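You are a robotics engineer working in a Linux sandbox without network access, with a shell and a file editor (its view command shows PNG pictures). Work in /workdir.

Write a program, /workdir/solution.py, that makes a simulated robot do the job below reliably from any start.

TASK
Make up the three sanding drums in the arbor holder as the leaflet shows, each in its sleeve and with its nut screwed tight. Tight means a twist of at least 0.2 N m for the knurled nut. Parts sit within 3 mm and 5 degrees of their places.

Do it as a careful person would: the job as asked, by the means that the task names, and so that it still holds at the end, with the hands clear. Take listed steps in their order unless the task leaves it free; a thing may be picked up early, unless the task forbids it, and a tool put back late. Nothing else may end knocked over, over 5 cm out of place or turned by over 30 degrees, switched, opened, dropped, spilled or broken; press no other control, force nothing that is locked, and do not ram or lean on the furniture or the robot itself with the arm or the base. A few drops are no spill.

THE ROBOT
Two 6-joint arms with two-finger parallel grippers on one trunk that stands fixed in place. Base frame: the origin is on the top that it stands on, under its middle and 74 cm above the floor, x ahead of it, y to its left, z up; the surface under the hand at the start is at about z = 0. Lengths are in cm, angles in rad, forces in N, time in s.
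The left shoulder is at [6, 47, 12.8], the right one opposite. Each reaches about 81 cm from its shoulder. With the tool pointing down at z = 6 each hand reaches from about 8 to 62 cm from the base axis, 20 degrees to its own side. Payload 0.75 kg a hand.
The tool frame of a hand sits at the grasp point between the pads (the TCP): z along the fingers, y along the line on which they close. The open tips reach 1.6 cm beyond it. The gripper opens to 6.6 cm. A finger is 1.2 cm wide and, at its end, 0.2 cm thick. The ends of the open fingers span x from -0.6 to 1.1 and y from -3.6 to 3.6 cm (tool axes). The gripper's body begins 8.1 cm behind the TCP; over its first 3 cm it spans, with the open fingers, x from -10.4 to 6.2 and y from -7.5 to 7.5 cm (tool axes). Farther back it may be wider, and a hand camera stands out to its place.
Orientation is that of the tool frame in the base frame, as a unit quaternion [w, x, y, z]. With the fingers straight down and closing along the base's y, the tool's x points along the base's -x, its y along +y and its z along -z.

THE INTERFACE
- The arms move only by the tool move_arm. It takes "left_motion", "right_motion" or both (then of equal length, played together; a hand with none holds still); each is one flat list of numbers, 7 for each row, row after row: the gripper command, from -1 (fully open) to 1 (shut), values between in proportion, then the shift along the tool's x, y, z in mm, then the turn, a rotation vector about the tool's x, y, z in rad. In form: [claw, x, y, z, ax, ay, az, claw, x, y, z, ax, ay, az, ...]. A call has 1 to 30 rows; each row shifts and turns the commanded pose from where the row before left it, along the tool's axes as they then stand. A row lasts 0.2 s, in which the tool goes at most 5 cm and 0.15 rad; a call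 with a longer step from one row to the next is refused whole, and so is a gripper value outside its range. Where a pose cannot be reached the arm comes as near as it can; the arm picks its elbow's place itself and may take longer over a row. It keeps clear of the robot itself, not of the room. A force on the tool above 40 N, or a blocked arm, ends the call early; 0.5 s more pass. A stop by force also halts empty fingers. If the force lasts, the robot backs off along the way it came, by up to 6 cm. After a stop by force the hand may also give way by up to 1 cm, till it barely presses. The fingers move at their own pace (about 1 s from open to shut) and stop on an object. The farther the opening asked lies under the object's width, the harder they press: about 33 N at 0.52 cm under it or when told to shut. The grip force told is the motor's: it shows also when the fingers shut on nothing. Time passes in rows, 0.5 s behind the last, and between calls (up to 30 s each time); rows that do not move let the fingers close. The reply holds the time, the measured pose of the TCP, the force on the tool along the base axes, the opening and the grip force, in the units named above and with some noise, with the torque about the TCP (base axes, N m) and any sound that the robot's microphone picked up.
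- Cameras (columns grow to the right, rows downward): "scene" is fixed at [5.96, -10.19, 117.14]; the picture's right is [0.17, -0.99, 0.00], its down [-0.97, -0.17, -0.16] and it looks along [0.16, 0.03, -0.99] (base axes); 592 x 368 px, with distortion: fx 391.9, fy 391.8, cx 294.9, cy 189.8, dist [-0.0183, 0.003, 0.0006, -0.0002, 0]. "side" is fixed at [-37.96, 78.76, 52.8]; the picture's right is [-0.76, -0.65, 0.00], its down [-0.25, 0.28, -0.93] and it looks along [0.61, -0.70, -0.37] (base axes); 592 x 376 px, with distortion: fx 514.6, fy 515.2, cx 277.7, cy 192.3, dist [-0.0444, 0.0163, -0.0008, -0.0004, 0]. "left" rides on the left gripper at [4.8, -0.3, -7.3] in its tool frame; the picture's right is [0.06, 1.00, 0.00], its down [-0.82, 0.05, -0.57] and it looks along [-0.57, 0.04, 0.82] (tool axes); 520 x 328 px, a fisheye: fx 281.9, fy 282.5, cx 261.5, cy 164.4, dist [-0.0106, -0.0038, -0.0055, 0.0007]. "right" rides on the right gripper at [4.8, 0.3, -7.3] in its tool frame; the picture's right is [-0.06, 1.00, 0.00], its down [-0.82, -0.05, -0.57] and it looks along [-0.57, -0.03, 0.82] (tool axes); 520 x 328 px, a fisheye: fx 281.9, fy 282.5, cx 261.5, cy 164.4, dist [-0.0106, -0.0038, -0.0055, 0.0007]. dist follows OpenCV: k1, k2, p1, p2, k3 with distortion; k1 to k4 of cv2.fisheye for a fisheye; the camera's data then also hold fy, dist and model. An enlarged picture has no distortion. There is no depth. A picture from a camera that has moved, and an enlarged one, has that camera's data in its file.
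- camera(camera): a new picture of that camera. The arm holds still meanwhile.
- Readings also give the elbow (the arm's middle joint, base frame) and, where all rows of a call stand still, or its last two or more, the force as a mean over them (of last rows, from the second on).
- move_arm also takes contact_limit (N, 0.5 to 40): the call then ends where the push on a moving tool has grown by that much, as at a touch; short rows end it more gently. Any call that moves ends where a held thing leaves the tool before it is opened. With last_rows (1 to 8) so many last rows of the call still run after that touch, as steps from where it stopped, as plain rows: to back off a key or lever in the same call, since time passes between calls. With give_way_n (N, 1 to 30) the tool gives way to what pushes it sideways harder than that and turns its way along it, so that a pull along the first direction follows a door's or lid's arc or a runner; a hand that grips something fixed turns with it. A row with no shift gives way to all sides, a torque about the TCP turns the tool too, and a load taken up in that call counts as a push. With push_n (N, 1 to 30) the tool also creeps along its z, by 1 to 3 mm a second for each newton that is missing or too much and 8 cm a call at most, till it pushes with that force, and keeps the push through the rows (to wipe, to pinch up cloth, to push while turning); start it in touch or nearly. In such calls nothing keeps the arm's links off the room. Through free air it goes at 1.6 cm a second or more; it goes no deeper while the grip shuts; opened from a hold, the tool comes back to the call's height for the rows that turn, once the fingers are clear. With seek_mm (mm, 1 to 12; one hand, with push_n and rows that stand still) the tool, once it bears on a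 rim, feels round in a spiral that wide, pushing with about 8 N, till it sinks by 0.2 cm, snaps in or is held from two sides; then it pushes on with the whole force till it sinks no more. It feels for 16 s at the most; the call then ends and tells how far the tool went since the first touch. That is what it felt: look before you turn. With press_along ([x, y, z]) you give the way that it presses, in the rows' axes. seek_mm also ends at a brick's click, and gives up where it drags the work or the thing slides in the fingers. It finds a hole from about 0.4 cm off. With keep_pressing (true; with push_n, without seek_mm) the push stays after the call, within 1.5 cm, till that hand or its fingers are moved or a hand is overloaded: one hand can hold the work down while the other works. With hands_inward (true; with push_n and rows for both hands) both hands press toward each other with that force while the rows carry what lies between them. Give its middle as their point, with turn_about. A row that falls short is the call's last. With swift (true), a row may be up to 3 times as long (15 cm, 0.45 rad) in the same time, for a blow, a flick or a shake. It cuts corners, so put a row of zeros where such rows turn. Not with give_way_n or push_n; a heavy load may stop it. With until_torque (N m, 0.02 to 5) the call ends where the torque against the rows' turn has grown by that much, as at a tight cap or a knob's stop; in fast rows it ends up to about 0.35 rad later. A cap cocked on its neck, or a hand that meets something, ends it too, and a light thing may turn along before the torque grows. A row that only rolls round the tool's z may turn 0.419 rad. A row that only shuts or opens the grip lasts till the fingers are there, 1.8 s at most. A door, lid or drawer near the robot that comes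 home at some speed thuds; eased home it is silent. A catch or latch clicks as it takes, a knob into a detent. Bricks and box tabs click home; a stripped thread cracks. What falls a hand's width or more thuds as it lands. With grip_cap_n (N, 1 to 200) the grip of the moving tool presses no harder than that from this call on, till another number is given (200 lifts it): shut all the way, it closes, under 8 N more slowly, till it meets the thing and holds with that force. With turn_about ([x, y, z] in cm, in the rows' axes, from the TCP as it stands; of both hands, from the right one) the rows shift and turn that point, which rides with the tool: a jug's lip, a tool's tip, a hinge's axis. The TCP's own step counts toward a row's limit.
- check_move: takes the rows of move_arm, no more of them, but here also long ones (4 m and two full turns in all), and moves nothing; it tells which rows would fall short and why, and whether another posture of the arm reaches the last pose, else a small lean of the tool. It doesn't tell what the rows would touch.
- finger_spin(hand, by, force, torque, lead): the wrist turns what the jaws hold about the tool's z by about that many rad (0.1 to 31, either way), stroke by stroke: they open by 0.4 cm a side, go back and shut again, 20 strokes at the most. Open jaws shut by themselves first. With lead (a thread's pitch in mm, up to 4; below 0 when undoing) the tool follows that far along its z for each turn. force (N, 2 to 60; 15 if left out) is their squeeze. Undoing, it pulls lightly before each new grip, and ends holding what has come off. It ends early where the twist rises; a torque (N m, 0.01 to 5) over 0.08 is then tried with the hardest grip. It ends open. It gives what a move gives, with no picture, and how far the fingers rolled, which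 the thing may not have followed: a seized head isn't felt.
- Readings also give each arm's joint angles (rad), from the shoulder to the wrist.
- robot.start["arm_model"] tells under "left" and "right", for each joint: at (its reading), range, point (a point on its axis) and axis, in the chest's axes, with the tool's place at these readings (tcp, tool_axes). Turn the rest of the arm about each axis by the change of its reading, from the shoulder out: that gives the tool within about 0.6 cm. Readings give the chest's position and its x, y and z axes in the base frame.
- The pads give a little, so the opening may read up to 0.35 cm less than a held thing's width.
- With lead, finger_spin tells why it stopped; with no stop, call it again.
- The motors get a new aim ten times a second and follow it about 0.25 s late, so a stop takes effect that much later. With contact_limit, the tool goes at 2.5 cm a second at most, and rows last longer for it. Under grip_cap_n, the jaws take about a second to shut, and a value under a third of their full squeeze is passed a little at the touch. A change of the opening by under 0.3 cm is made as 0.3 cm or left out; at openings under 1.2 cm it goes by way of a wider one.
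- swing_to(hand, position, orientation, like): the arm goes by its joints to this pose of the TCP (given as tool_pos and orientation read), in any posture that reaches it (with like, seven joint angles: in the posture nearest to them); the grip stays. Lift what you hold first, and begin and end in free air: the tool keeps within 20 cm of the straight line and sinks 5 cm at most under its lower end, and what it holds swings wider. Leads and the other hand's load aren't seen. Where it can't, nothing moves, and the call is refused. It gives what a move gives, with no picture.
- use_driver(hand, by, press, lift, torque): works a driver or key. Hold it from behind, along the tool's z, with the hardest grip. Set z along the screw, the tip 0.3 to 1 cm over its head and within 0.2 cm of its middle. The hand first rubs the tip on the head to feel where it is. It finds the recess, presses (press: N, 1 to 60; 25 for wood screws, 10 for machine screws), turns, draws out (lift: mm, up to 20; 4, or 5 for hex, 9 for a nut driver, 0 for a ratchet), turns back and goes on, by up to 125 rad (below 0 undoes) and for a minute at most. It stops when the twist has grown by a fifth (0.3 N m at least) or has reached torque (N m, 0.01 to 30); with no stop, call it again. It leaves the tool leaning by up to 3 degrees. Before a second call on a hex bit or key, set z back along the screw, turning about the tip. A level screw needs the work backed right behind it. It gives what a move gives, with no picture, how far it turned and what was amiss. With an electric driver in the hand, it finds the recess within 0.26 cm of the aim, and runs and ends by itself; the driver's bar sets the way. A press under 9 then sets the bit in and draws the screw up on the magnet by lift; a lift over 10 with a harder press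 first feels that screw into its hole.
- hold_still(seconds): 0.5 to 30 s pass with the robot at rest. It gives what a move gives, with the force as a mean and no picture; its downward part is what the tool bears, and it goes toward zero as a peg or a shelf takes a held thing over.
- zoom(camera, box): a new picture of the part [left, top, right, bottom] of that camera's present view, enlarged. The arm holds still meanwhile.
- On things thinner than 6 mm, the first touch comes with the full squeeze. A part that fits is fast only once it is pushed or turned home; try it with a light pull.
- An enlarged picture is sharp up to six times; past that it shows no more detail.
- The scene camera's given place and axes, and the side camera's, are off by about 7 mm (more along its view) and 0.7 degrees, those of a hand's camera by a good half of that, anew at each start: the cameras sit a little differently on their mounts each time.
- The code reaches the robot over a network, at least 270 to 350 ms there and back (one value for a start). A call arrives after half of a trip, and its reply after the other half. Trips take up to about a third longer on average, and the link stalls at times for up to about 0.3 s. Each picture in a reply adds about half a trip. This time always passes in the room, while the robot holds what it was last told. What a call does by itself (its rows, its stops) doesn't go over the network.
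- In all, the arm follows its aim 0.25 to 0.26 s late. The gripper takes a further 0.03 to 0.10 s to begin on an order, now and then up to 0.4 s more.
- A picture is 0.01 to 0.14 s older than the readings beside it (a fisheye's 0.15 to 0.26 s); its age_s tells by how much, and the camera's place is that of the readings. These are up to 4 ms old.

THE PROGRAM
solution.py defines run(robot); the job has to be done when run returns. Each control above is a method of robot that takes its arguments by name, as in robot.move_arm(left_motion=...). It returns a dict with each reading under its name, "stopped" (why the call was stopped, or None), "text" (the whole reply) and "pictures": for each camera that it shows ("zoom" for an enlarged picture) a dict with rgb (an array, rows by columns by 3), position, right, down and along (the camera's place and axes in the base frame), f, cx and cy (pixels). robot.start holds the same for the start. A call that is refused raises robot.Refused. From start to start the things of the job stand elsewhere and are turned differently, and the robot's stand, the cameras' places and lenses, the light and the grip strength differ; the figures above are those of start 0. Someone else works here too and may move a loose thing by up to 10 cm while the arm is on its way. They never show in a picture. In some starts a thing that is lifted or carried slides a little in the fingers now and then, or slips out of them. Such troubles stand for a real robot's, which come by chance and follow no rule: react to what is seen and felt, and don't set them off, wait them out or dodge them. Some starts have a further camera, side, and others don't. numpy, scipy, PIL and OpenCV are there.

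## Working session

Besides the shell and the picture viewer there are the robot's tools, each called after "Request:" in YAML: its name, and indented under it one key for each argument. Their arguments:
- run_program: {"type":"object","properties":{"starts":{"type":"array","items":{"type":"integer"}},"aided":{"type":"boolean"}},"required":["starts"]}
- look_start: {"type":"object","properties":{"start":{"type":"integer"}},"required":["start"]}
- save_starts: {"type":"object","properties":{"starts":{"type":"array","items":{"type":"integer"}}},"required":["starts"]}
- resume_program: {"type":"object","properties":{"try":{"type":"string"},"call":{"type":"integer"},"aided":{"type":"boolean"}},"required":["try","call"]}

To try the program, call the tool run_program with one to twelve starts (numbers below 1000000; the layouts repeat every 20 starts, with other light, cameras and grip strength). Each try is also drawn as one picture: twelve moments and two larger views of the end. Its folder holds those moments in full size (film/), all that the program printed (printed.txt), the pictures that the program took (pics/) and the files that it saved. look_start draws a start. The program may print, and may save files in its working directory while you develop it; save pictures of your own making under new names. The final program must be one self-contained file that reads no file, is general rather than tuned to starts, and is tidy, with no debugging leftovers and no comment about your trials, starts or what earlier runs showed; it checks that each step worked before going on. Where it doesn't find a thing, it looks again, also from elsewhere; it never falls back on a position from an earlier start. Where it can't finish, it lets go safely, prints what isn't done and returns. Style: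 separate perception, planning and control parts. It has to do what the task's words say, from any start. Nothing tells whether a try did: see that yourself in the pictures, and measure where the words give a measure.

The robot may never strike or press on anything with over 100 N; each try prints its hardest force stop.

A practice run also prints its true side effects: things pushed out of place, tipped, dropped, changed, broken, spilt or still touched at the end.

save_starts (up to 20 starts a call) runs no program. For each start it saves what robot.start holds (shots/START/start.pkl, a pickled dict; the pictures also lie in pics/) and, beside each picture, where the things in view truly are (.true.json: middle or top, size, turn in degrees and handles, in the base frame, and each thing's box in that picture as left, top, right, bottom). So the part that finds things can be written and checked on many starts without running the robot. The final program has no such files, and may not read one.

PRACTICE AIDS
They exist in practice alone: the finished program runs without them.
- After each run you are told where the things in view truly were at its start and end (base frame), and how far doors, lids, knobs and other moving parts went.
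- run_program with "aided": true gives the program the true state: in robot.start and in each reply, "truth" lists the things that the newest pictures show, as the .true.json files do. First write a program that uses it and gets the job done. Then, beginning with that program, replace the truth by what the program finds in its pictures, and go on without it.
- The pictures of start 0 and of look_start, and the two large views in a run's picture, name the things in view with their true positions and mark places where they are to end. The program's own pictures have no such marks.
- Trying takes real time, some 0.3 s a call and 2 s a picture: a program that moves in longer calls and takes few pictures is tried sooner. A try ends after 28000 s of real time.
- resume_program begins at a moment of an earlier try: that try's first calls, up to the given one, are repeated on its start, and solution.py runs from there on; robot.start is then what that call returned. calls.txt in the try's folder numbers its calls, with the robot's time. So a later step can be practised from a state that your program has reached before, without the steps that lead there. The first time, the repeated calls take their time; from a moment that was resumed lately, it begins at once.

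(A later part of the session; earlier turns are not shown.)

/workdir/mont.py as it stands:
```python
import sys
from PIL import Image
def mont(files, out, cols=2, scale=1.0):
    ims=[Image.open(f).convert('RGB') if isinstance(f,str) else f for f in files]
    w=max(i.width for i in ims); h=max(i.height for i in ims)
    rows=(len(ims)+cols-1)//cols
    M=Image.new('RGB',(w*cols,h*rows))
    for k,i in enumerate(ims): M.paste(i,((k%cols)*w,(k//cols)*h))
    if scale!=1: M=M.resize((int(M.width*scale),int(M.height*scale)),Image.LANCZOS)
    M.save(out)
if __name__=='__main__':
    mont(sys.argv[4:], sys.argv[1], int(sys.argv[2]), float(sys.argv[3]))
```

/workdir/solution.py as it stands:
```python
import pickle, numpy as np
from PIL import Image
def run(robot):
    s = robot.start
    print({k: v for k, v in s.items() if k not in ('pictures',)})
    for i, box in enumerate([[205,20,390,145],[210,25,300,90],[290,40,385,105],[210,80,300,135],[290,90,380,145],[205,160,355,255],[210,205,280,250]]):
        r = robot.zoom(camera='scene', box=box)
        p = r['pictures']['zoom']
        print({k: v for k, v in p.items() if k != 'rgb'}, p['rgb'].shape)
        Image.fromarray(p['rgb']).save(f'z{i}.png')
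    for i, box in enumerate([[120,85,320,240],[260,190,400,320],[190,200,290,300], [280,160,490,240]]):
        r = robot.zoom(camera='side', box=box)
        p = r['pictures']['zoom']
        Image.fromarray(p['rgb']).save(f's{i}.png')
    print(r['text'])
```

View /tmp/a.png

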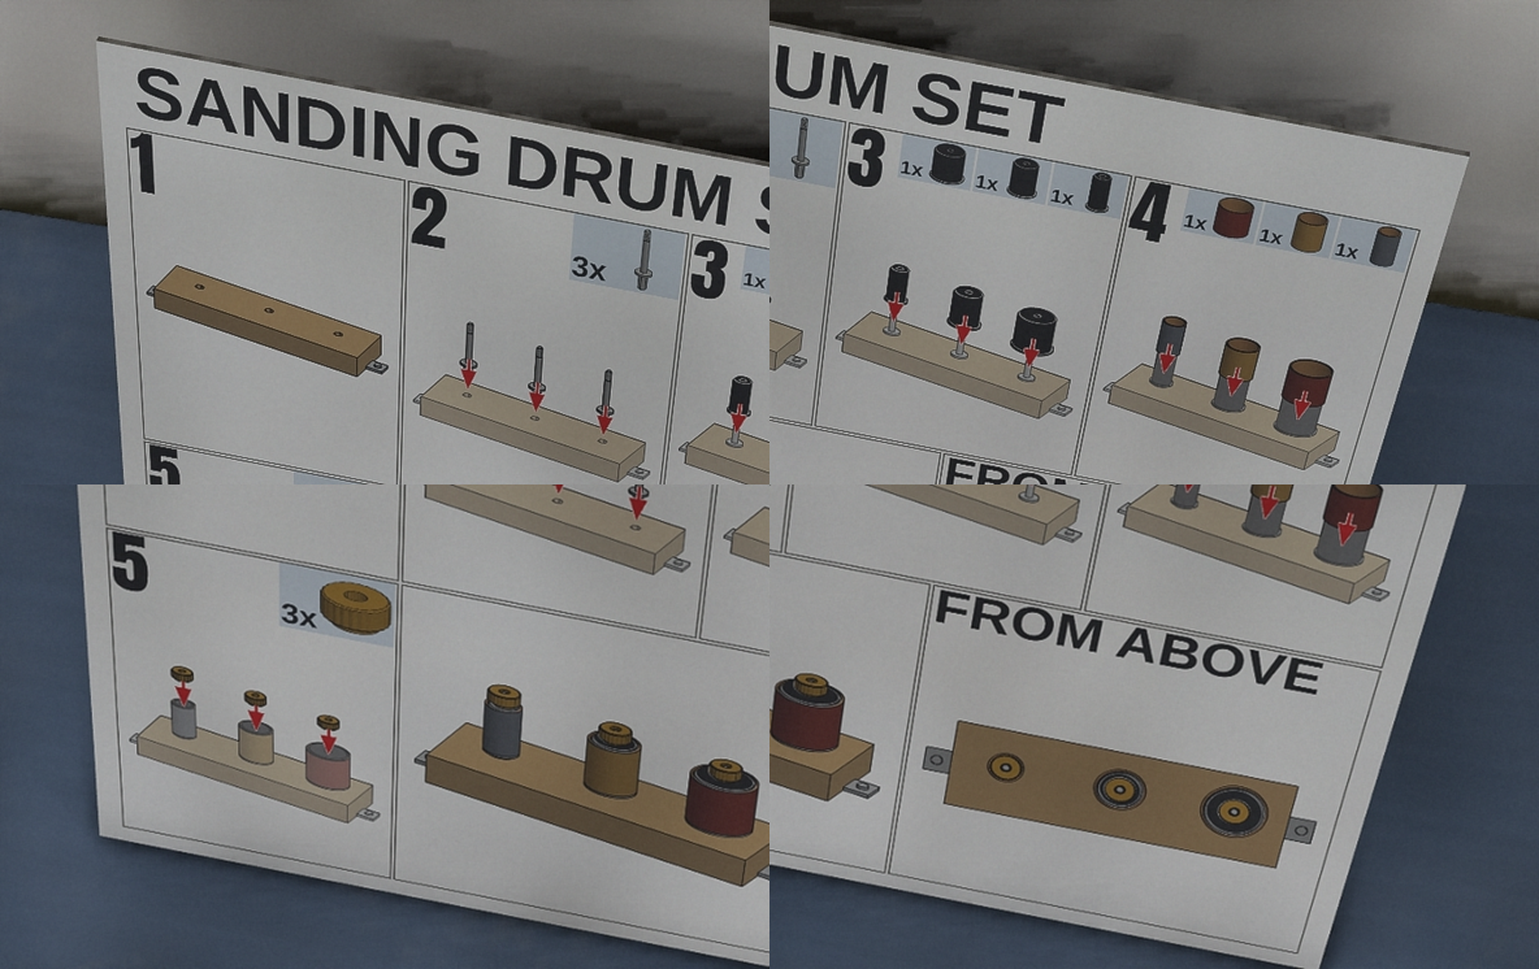

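View /tmp/b.png

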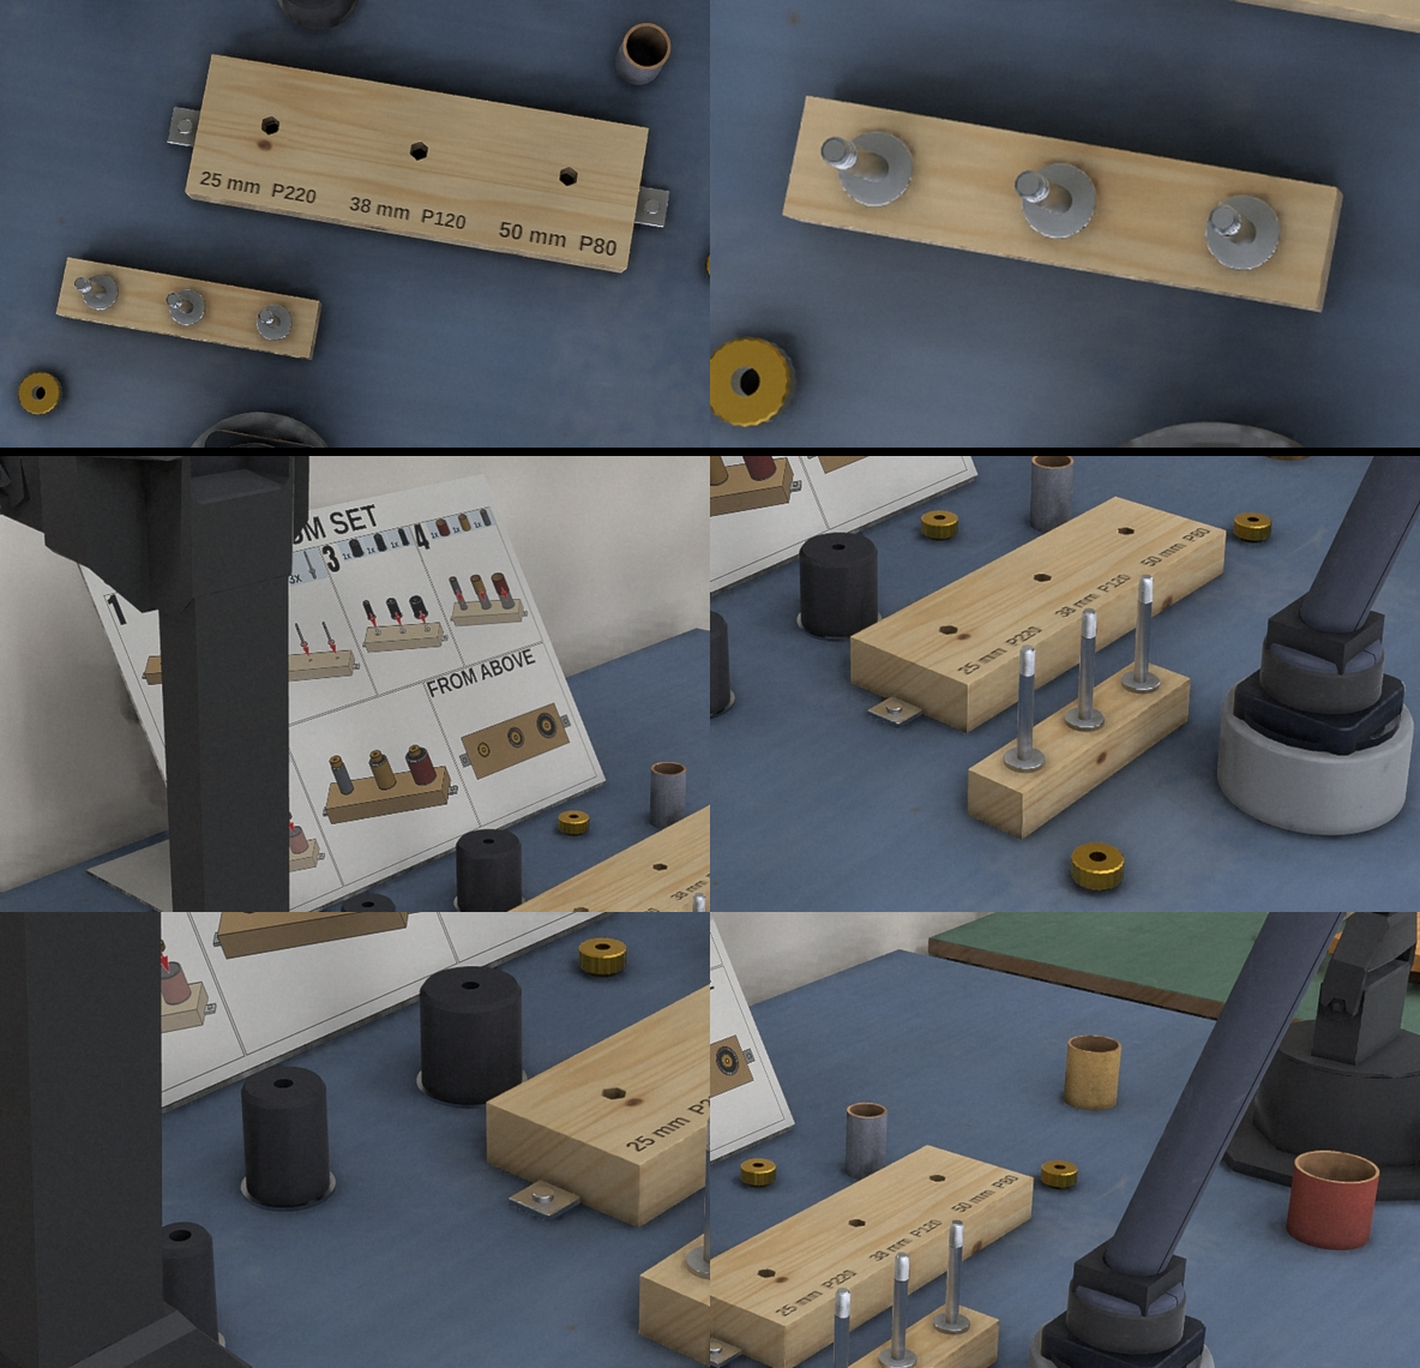

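```bash
cd /workdir; python3 mont.py /tmp/a.png 3 1 $(for i in 0 1 2 3 4 5 6 7 8 9 10 11; do echo shots/$i/pics/000_scene.png; done);  python3 mont.py /tmp/b.png 3 1 $(for i in 12 13 14 15 16 17 18 19; do echo shots/$i/pics/000_scene.png; done); python3 - <<'EOF'
import json,pickle
for i in range(20):
    t=json.load(open(f'shots/{i}/pics/000_scene.true.json'))['things']
    s=pickle.load(open(f'shots/{i}/start.pkl','rb'))
    print(i, list(s['pictures']), s['pictures']['scene']['position'], s['left_tool_pos'], s['right_tool_pos'], s['chest position'], s['arm_model']['left']['point'][1])
    print('   ', ' '.join(f"{''.join(w[0] for w in x['name'].split())}({x['centre'][0]:.0f},{x['centre'][1]:.0f}" + (f",{x['yaw']:.0f})" if x['name']=='arbor' else ')') for x in t))
print(set((x['name'],tuple(x['size']),tuple(x['foot_top_z'])) for i in range(20) for x in json.load(open(f'shots/{i}/pics/000_scene.true.json'))['things']))
EOF
```

```text
0 ['scene', 'right', 'left', 'side'] [  5.96 -10.19 117.14] [38.11, 45.36, 24.27] [39.5, -46.97, 20.2] [0.0, -0.01, 12.79] [6.0, 47.0, 0.0]
    a(10,12,-90) srd(25,27) sss(31,-19) a(10,6,-73) mrd(32,16) mss(26,-43) a(10,1,-56) lrd(32,2) lss(1,-31) kn(4,15) kn(36,-12) kn(19,-26)
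1 ['scene', 'right', 'left', 'side'] [ 32.37  12.99 101.77] [28.67, 30.54, 34.76] [28.65, -2.06, 21.68] [0.01, 0.0, 12.81] [6.0, 47.0, 0.0]
    a(26,17,-90) srd(55,29) sss(12,-21) a(26,12,-73) mrd(40,26) mss(51,-5) a(26,6,-56) lrd(12,11) lss(24,-7) kn(34,25) kn(32,-19) kn(26,-24) l(66,-1)
2 ['scene', 'right', 'left', 'side'] [-11.42  11.04  93.81] [32.47, 13.82, 21.81] [32.3, -13.89, 21.83] [-0.01, 0.0, 12.8] [6.0, 47.0, 0.0]
    a(16,12,-90) srd(33,14) sss(25,-29) a(16,6,-73) mrd(10,-8) mss(2,-24) a(16,1,-56) lrd(29,20) lss(38,-18) kn(41,-4) kn(33,-25) kn(19,-8) l(54,-10)
3 ['scene', 'right', 'left', 'side'] [  0.3   34.41 101.51] [43.84, 37.72, 21.87] [28.71, -0.48, 21.64] [-0.03, 0.02, 12.8] [6.0, 47.0, 0.0]
    a(10,12,-90) srd(35,14) sss(31,-11) a(10,6,-73) mrd(33,-0) mss(8,-20) a(10,1,-56) lrd(22,23) lss(22,-28) kn(26,16) kn(9,-9) kn(34,-23) l(50,-6)
4 ['scene', 'right', 'left', 'side'] [ -2.29  21.39 133.15] [29.71, 19.38, 29.59] [34.39, -7.16, 21.65] [0.0, -0.0, 12.8] [6.0, 47.0, 0.0]
    a(26,22,-90) srd(24,37) sss(49,-4) a(26,16,-73) mrd(47,4) mss(44,-26) a(26,11,-56) lrd(39,33) lss(36,-28) kn(29,-28) kn(23,3) kn(19,-13) l(64,3)
5 ['scene', 'right', 'left', 'side'] [ -4.87 -21.07 112.75] [33.34, 47.03, 25.49] [39.48, -46.96, 20.25] [-0.01, 0.0, 12.82] [6.0, 47.0, 0.0]
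    a(10,22,-90) srd(10,31) sss(33,-4) a(10,16,-73) mrd(30,25) mss(7,-8) a(10,11,-56) lrd(35,13) lss(12,1) kn(16,28) kn(28,-14) kn(25,-24)
6 ['scene', 'right', 'left', 'side'] [-22.99   0.53 130.38] [28.12, 21.62, 30.2] [34.88, -4.49, 21.61] [-0.01, 0.02, 12.81] [6.0, 47.0, 0.0]
    a(16,22,-90) srd(34,25) sss(6,7) a(16,16,-73) mrd(33,35) mss(35,0) a(16,11,-56) lrd(24,26) lss(13,-27) kn(31,-19) kn(18,1) kn(27,-28) l(52,2)
7 ['scene', 'right', 'left', 'side'] [ 14.3    1.64 142.94] [32.43, 13.97, 21.82] [27.94, -6.82, 24.69] [-0.0, -0.01, 12.79] [6.0, 47.0, 0.0]
    a(16,12,-90) srd(34,13) sss(35,-31) a(16,6,-73) mrd(46,25) mss(26,-30) a(16,1,-56) lrd(43,13) lss(17,-33) kn(15,-7) kn(37,2) kn(23,-44) l(53,-17)
8 ['scene', 'right', 'left', 'side'] [-11.34   2.3  107.2 ] [38.4, 24.56, 21.84] [35.03, -3.61, 21.72] [0.0, 0.01, 12.79] [6.0, 47.0, 0.0]
    a(26,22,-90) srd(45,22) sss(26,-11) a(26,16,-73) mrd(30,29) mss(48,-22) a(26,11,-56) lrd(25,42) lss(47,-41) kn(33,-23) kn(48,13) kn(51,-31) l(65,3)
9 ['scene', 'right', 'left', 'side'] [ -4.44  10.59 137.13] [33.88, 36.87, 32.56] [28.64, -0.49, 21.65] [-0.01, 0.02, 12.79] [6.0, 47.0, 0.0]
    a(20,27,-90) srd(42,33) sss(27,-13) a(20,22,-73) mrd(26,39) mss(33,-32) a(20,16,-56) lrd(44,6) lss(36,-19) kn(24,-22) kn(16,-12) kn(20,10) l(60,7)
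10 ['scene', 'right', 'left', 'side'] [-8.5   0.72 99.9 ] [32.64, 13.6, 24.72] [32.55, -13.84, 26.02] [0.01, -0.02, 12.81] [6.0, 47.0, 0.0]
    a(16,12,-90) srd(41,9) sss(0,-18) a(16,6,-73) mrd(33,21) mss(16,-36) a(16,1,-56) lrd(38,-6) lss(29,-26) kn(38,-14) kn(44,-33) kn(36,-38) l(56,-6)
11 ['scene', 'right', 'left', 'side'] [  0.21   7.58 101.3 ] [35.11, 22.65, 21.9] [34.48, -6.86, 24.55] [-0.01, 0.01, 12.79] [6.0, 47.0, 0.0]
    a(26,17,-90) srd(24,28) sss(48,-10) a(26,12,-73) mrd(49,6) mss(25,-10) a(26,6,-56) lrd(54,25) lss(13,-16) kn(20,-4) kn(46,-1) kn(34,-36) l(64,-4)
12 ['scene', 'right', 'left', 'side'] [-10.43  -1.06 101.3 ] [31.42, 16.35, 26.58] [32.97, -12.25, 21.82] [-0.01, 0.0, 12.81] [6.0, 47.0, 0.0]
    a(16,12,-90) srd(35,33) sss(35,-19) a(16,6,-73) mrd(12,19) mss(26,-31) a(16,1,-56) lrd(38,10) lss(38,-33) kn(34,-13) kn(9,-10) kn(22,-38) l(55,-4)
13 ['scene', 'right', 'left', 'side'] [15.43 -4.67 99.84] [32.02, 14.91, 21.86] [32.12, -14.48, 21.8] [0.0, -0.0, 12.8] [6.0, 47.0, 0.0]
    a(26,12,-90) srd(21,24) sss(50,-18) a(26,6,-73) mrd(49,11) mss(52,-27) a(26,1,-56) lrd(24,-11) lss(40,-27) kn(49,-7) kn(26,-32) kn(19,-37) l(65,0)
14 ['scene', 'right', 'left', 'side'] [ -4.98 -18.7  103.8 ] [26.82, 32.21, 32.8] [39.47, -46.91, 20.22] [0.01, -0.0, 12.8] [6.0, 47.0, 0.0]
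    a(16,17,-90) srd(3,20) sss(6,-19) a(16,12,-73) mrd(24,19) mss(39,1) a(16,6,-56) lrd(34,20) lss(37,-28) kn(26,27) kn(39,-10) kn(37,10)
15 ['scene', 'right', 'left', 'side'] [ 26.6  -13.72 140.39] [32.9, 12.83, 21.81] [32.16, -14.44, 21.86] [-0.01, -0.01, 12.8] [6.0, 47.0, 0.0]
    a(16,12,-90) srd(36,5) sss(18,-30) a(16,6,-73) mrd(9,14) mss(6,-19) a(16,1,-56) lrd(10,30) lss(35,-34) kn(39,-20) kn(7,-5) kn(40,-8) l(53,-4)
16 ['scene', 'right', 'left', 'side'] [  9.01   3.93 103.31] [39.98, 26.61, 21.92] [32.69, -13.04, 21.8] [0.01, 0.01, 12.82] [6.0, 47.0, 0.0]
    a(20,17,-90) srd(31,36) sss(23,-39) a(20,12,-73) mrd(38,25) mss(21,-30) a(20,6,-56) lrd(16,27) lss(10,-30) kn(38,-20) kn(34,-34) kn(3,-19) l(60,-2)
17 ['scene', 'right', 'left', 'side'] [-19.67 -31.39 131.89] [32.7, 13.22, 21.81] [27.89, -6.96, 25.69] [0.01, -0.0, 12.8] [6.0, 47.0, 0.0]
    a(26,12,-90) srd(42,20) sss(25,-27) a(26,6,-73) mrd(20,23) mss(32,-47) a(26,1,-56) lrd(28,-15) lss(48,-9) kn(16,-4) kn(21,-6) kn(36,-36) l(65,-2)
18 ['scene', 'right', 'left', 'side'] [ -3.32   1.97 104.29] [36.64, 25.82, 24.92] [27.54, -8.41, 26.2] [-0.0, 0.01, 12.8] [6.0, 47.0, 0.0]
    a(26,22,-90) srd(24,41) sss(50,-29) a(26,16,-73) mrd(49,10) mss(42,-22) a(26,11,-56) lrd(18,35) lss(22,-14) kn(27,-36) kn(51,-4) kn(20,-21) l(65,5)
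19 ['scene', 'right', 'left', 'side'] [ 31.01  -2.6  109.81] [36.21, 20.68, 21.81] [33.22, -11.61, 21.76] [-0.01, 0.0, 12.78] [6.0, 47.0, 0.0]
    a(26,22,-90) srd(22,36) sss(32,-17) a(26,16,-73) mrd(43,25) mss(16,-21) a(26,11,-56) lrd(39,48) lss(44,-3) kn(31,-35) kn(25,-4) kn(41,-24) l(61,4)
{('arbor', (2.2, 2.2, 9.2), (0.4, 9.6)), ('large rubber drum', (5.5, 5.5, 5.3), (0.0, 5.3)), ('leaflet', (42.0, 19.3, 26.5), (0.0, 26.5)), ('medium sanding sleeve', (4.3, 4.3, 5.0), (0.0, 5.0)), ('large sanding sleeve', (5.5, 5.5, 5.0), (0.0, 5.0)), ('knurled nut', (2.6, 2.6, 1.4), (0.0, 1.4)), ('medium rubber drum', (4.3, 4.3, 5.3), (0.0, 5.3)), ('small sanding sleeve', (3.0, 3.0, 5.0), (0.0, 5.0)), ('small rubber drum', (3.0, 3.0, 5.3), (0.0, 5.3))}
```

View /tmp/a.png

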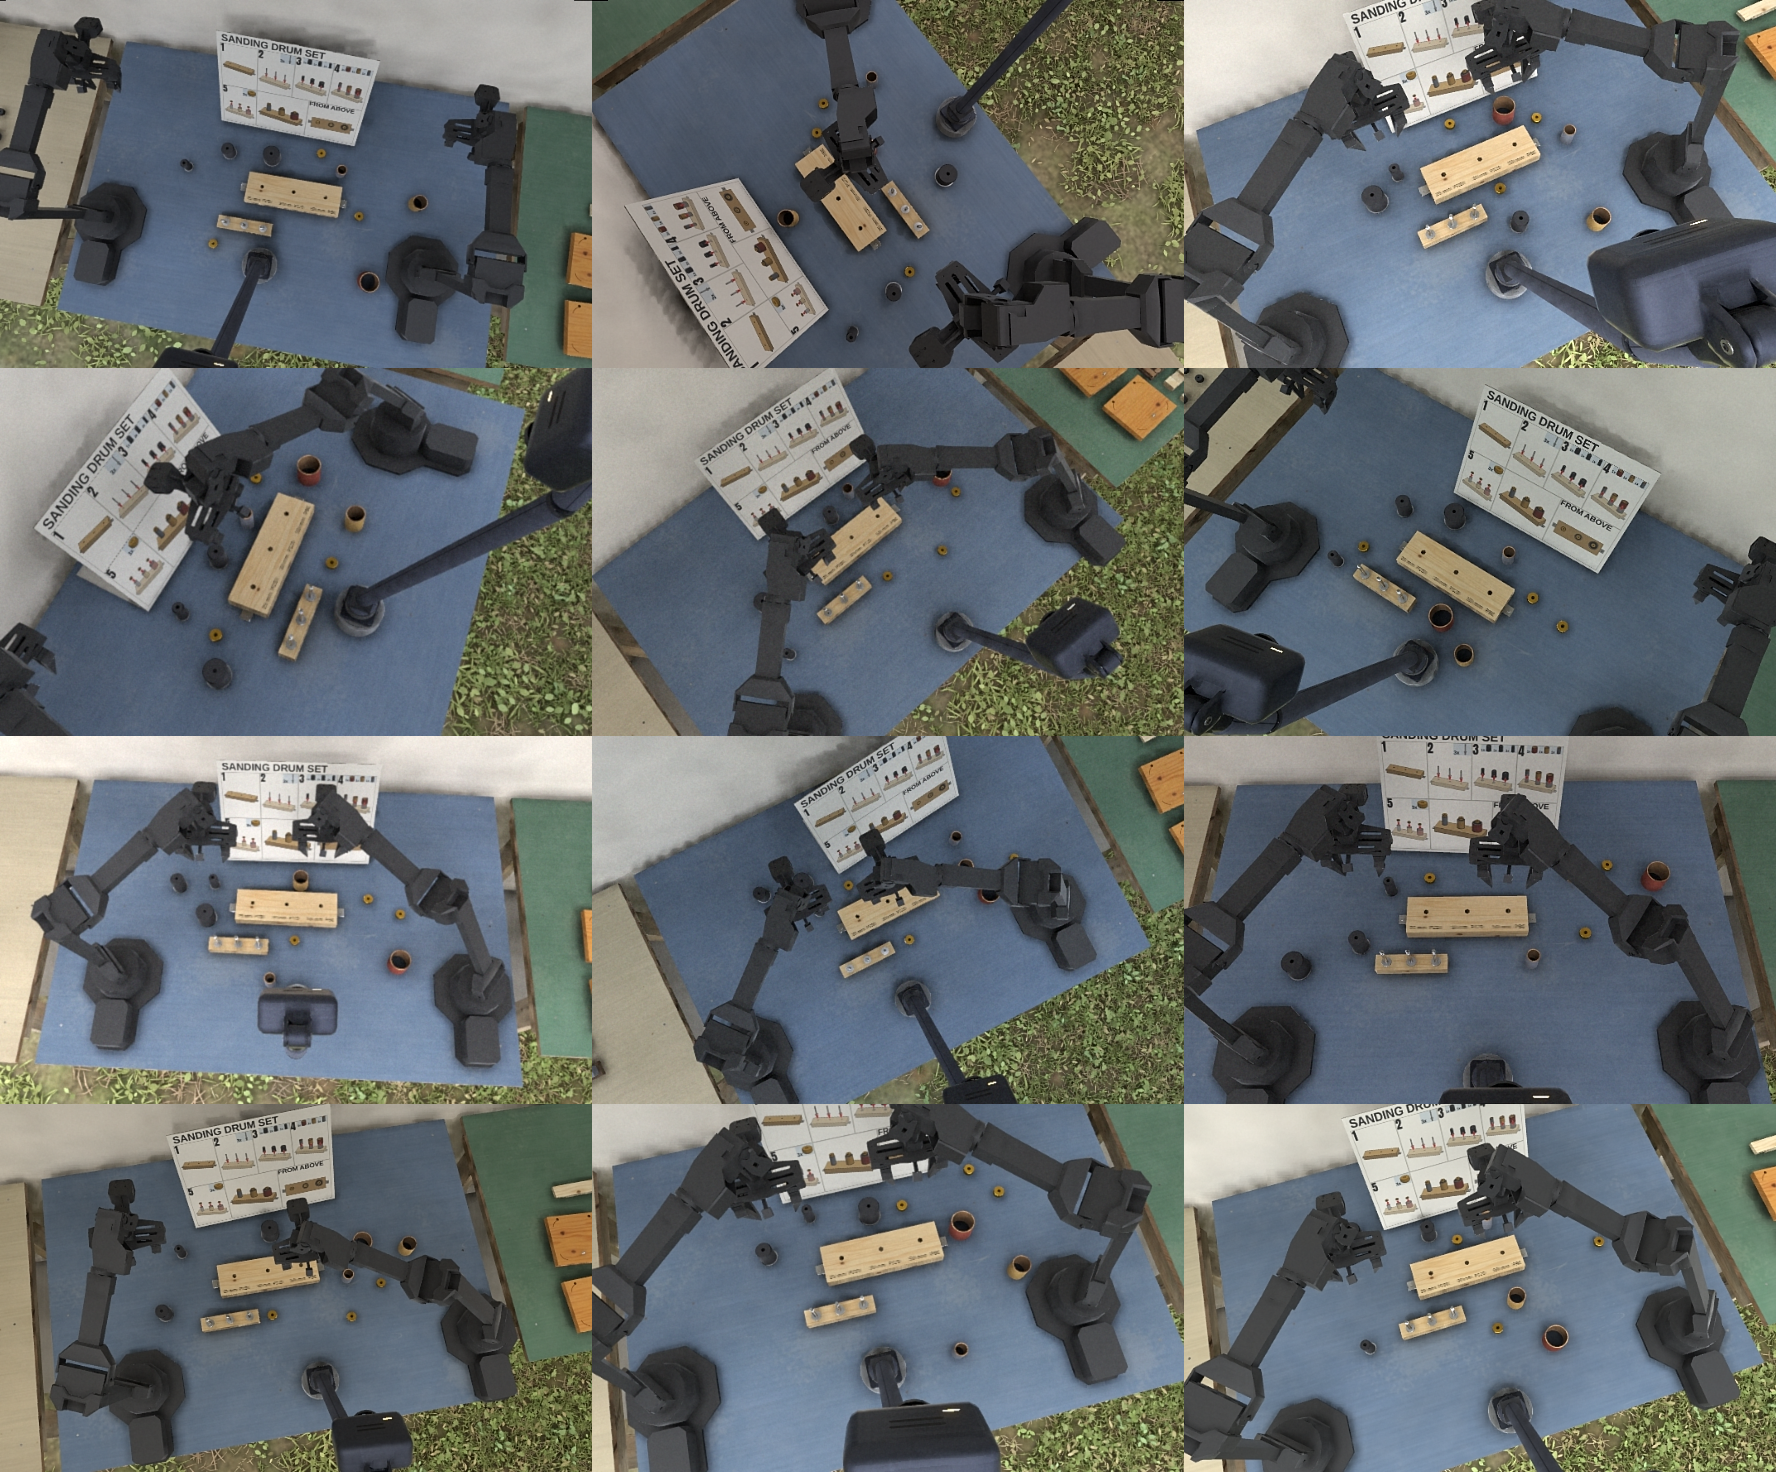

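View /tmp/b.png

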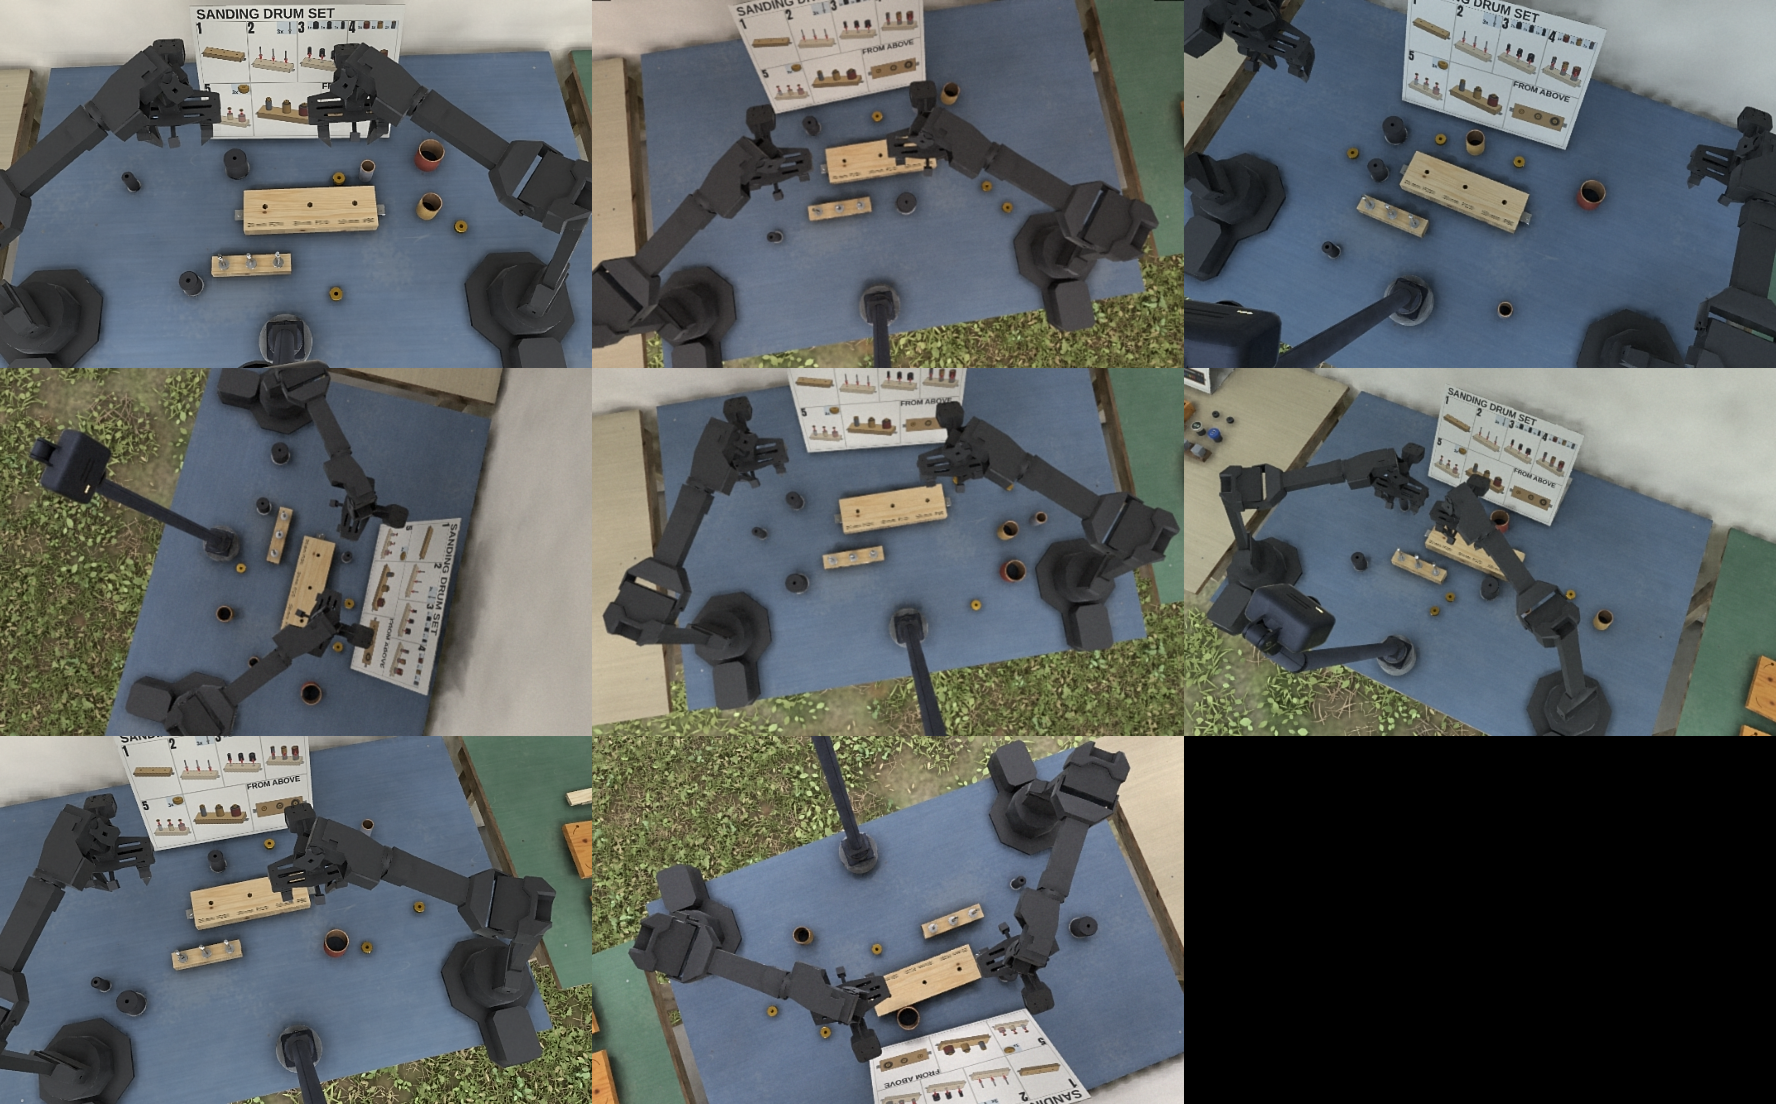

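```bash
cd /workdir; mkdir -p dev; cat > dev/lib.py <<'EOF'
import pickle, time, math
import numpy as np
from scipy.spatial.transform import Rotation as Rot
def q2R(q): return Rot.from_quat([q[1],q[2],q[3],q[0]]).as_matrix()
def R2q(R):
    q=Rot.from_matrix(R).as_quat(); return [q[3],q[0],q[1],q[2]]
def down(yaw,pitch=0.0):
    return Rot.from_euler('z',yaw).as_matrix()@np.diag([-1.,1,-1])@Rot.from_euler('y',pitch).as_matrix()
LOG=[]
class Dev:
    def __init__(s,robot):
        s.r=robot; s.last=dict(robot.start); s.grip={'left':-1,'right':-1}
        s.cmd={h:s.pose(h) for h in ('left','right')}
    def pose(s,h): return np.array(s.last[h+'_tool_pos'],float),q2R(s.last[h+'_orientation'])
    def call(s,name,tag=None,**kw):
        t=time.time(); r=getattr(s.r,name)(**kw)
        s.last.update(r); LOG.append((name,tag,kw,r)); s.dt=time.time()-t
        return r
    def rows(s,h,p0,R0,p1,R1,step=3.0,turn=0.14,still=0):
        rv=Rot.from_matrix(R0.T@R1).as_rotvec()
        n=max(1,int(math.ceil(max(np.linalg.norm(p1-p0)/step,np.linalg.norm(rv)/turn))))
        out=[];R=R0
        for i in range(n):
            out.append([s.grip[h],*(R.T@(p1-p0)/n*10),*(rv/n)]); R=R@Rot.from_rotvec(rv/n).as_matrix()
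        out+= [[s.grip[h],0,0,0,0,0,0]]*still
        return out
    def send(s,h,rows,tag=None,**kw):
        for i in range(0,len(rows),30):
            r=s.call('move_arm',tag,**{h+'_motion':[float(v) for row in rows[i:i+30] for v in row]},**kw)
        return r
    def goto(s,h,p,R,frm='meas',tag=None,step=3.0,still=0,**kw):
        p=np.array(p,float)
        p0,R0=s.pose(h) if frm=='meas' else s.cmd[h]
        r=s.send(h,s.rows(h,p0,R0,p,R,step=step,still=still),tag,**kw); s.cmd[h]=(p,R)
        return r
    def show(s,h,tag=''):
        p,R=s.pose(h); pc,Rc=s.cmd[h]
        print(tag,h,'t',s.last['clock'],'p',p,'err',np.round(p-pc,2),'rot',np.round(np.degrees(Rot.from_matrix(R@Rc.T).as_rotvec()),2),'F',s.last[h+'_contact_force'],'gap',s.last[h+'_finger_gap'],s.last['stopped'],'dt %.1f'%s.dt)
    def save(s):
        pickle.dump((s.r.start,LOG),open('log.pkl','wb'))
EOF
cat > dev/e1.py <<'EOF'
def run(robot):
    d=Dev(robot)
    h='left'
    r=d.goto(h,[22,10,20],down(0)); d.show(h,'first'); print(r['text'], list(r['pictures']))
    for i in range(3):
        r=d.send(h,[[-1,0,0,0,0,0,0]]); d.show(h,'still')
    for i in range(8):
        r=d.send(h,[[-1,1,0,0,0,0,0]]); d.show(h,'x+1mm')
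    for i in range(8):
        r=d.send(h,[[-1,0,1,0,0,0,0]]); d.show(h,'y+1mm')
    for i in range(8):
        r=d.send(h,[[-1,0,0,-1,0,0,0]]); d.show(h,'z-1mm')
    r=d.call('camera',camera='left'); print(r['text'])
    for p,yaw in [([22,2,16],0),([22,2,16],-1.2),([22,6.5,12],-1.2),([14,12,14],-1.2),([14,12,14],-0.3),([25,20,12],-0.8)]:
        d.goto(h,p,down(yaw)); d.show(h,'view')
        d.call('camera',camera='left')
        d.call('zoom',camera='left',box=[160,10,360,136])
    r=robot.check_move(left_motion=[-1,0,-400,0,0,0,0]); print(r)
    d.save()
EOF
cat dev/lib.py dev/e1.py > solution.py
```

```text
(no output)
```

Request:
run_program:
  starts: [0]
  aided: true

```text
start 0: the program ran to its end; ended at 51 s after 48 calls; force stops 0; side effects: none; picture: runs/003_start0/film.png
truly, at the start (base frame, cm): arbor middle [10.5, 12.0, 5.0], turned -90.0 degrees; small rubber drum middle [25.3, 27.2, 2.7], turned 121.0 degrees; small sanding sleeve middle [31.2, -18.9, 2.5], turned 125.0 degrees; arbor middle [10.5, 6.5, 5.0], turned -73.0 degrees; medium rubber drum middle [31.8, 15.5, 2.7], turned -100.0 degrees; medium sanding sleeve middle [25.6, -42.7, 2.5], turned -9.0 degrees; arbor middle [10.5, 1.0, 5.0], turned -56.0 degrees; large rubber drum middle [32.5, 2.4, 2.7], turned 78.0 degrees; large sanding sleeve middle [0.7, -31.4, 2.5], turned 122.0 degrees; knurled nut middle [3.7, 14.9, 0.7], turned -139.0 degrees; knurled nut middle [36.1, -12.2, 0.7], turned 58.0 degrees; knurled nut middle [19.0, -26.4, 0.7], turned 21.0 degrees
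truly, at the end (base frame, cm): arbor middle [10.5, 12.0, 5.0], turned -90.0 degrees; small rubber drum middle [25.3, 27.2, 2.7], turned 121.0 degrees; small sanding sleeve middle [31.2, -18.9, 2.5], turned 125.0 degrees; arbor middle [10.5, 6.5, 5.0], turned -73.0 degrees; medium rubber drum middle [31.8, 15.5, 2.7], turned -100.0 degrees; medium sanding sleeve middle [25.6, -42.7, 2.5], turned -9.0 degrees; arbor middle [10.5, 1.0, 5.0], turned -56.0 degrees; large rubber drum middle [32.5, 2.4, 2.7], turned 78.0 degrees; large sanding sleeve middle [0.7, -31.4, 2.5], turned 122.0 degrees; knurled nut middle [3.7, 14.9, 0.7], turned -139.0 degrees; knurled nut middle [36.1, -12.2, 0.7], turned 58.0 degrees; knurled nut middle [19.0, -26.4, 0.7], turned 21.0 degrees; leaflet middle [50.5, -1.2, 13.3], turned -92.0 degrees
 left t 46.2 p [13.73 12.19 14.29] err [-0.27  0.19  0.29] rot [-0.3  -0.42  0.28] F [0.4, 0.6, 0.8] gap 6.59 None dt 1.1
view left t 49.1 p [24.94 19.62 11.82] err [-0.06 -0.38 -0.18] rot [-0.08  0.41  0.3 ] F [1.0, -3.5, 0.4] gap 6.59 None dt 0.9
{'stopped': None, 'text': "left hand would fall short: row 1 (row 1: the arm would meet the robot's body; short by 9.1 cm and 0.0 rad; no clear posture reaches the last pose from here; it does with the tool turned by [-0.175, 0.192, 0.0] rad about the base axes)", 'left hand would fall short': "row 1 (row 1: the arm would meet the robot's body; short by 9.1 cm and 0.0 rad; no clear posture reaches the last pose from here; it does with the tool turned by [-0.175, 0.192, 0.0] rad about the base axes)", 'truth': [{'name': 'arbor', 'centre': [10.5, 12.0, 5.0], 'size': [2.2, 2.2, 9.2], 'yaw': -90.0, 'tilt': 0, 'foot_top_z': [0.4, 9.6]}, {'name': 'small rubber drum', 'centre': [25.3, 27.2, 2.7], 'size': [3.0,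 3.0, 5.3], 'yaw': 121.0, 'tilt': 0, 'foot_top_z': [0.0, 5.3]}, {'name': 'small sanding sleeve', 'centre': [31.2, -18.9, 2.5], 'size': [3.0, 3.0, 5.0], 'yaw': 125.0, 'tilt': 0, 'foot_top_z': [0.0, 5.0]}, {'name': 'arbor', 'centre': [10.5, 6.5, 5.0], 'size': [2.2, 2.2, 9.2], 'yaw': -73.0, 'tilt': 0, 'foot_top_z': [0.4, 9.6]}, {'name': 'medium rubber drum', 'centre': [31.8, 15.5, 2.7], 'size': [4.3, 4.3, 5.3], 'yaw': -100.0, 'tilt': 0, 'foot_top_z': [0.0, 5.3]}, {'name': 'medium sanding sleeve', 'centre': [25.6, -42.7, 2.5], 'size': [4.3, 4.3, 5.0], 'yaw': -9.0, 'tilt': 0, 'foot_top_z': [0.0, 5.0]}, {'name': 'arbor', 'centre': [10.5, 1.0, 5.0], 'size': [2.2, 2.2, 9.2], 'yaw': -56.0, 'tilt': 0, 'foot_top_z': [0.4, 9.6]}, {'name': 'large rubber drum', 'centre': [32.5, 2.4, 2.7], 'size': [5.5, 5.5, 5.3], 'yaw': 78.0, 'tilt': 0, 'foot_top_z': [0.0, 5.3]}, {'name': 'large sanding sleeve', 'centre': [0.7, -31.4, 2.5], 'size': [5.5, 5.5, 5.0], 'yaw': 122.0, 'tilt': 0, 'foot_top_z': [0.0, 5.0]}, {'name': 'knurled nut', 'centre': [3.7, 14.9, 0.7], 'size': [2.6, 2.6, 1.4], 'yaw': -139.0, 'tilt': 0, 'foot_top_z': [0.0, 1.4]}, {'name': 'knurled nut', 'centre': [36.1, -12.2, 0.7], 'size': [2.6, 2.6, 1.4], 'yaw': 58.0, 'tilt': 0, 'foot_top_z': [0.0, 1.4]}, {'name': 'knurled nut', 'centre': [19.0, -26.4, 0.7], 'size': [2.6, 2.6, 1.4], 'yaw': 21.0, 'tilt': 0, 'foot_top_z': [0.0, 1.4]}, {'name': 'leaflet', 'centre': [50.5, -1.2, 13.3], 'size': [42.0, 19.3, 26.5], 'yaw': -92.0, 'tilt': 0, 'foot_top_z': [0.0, 26.5]}], 'pictures': {}}
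```

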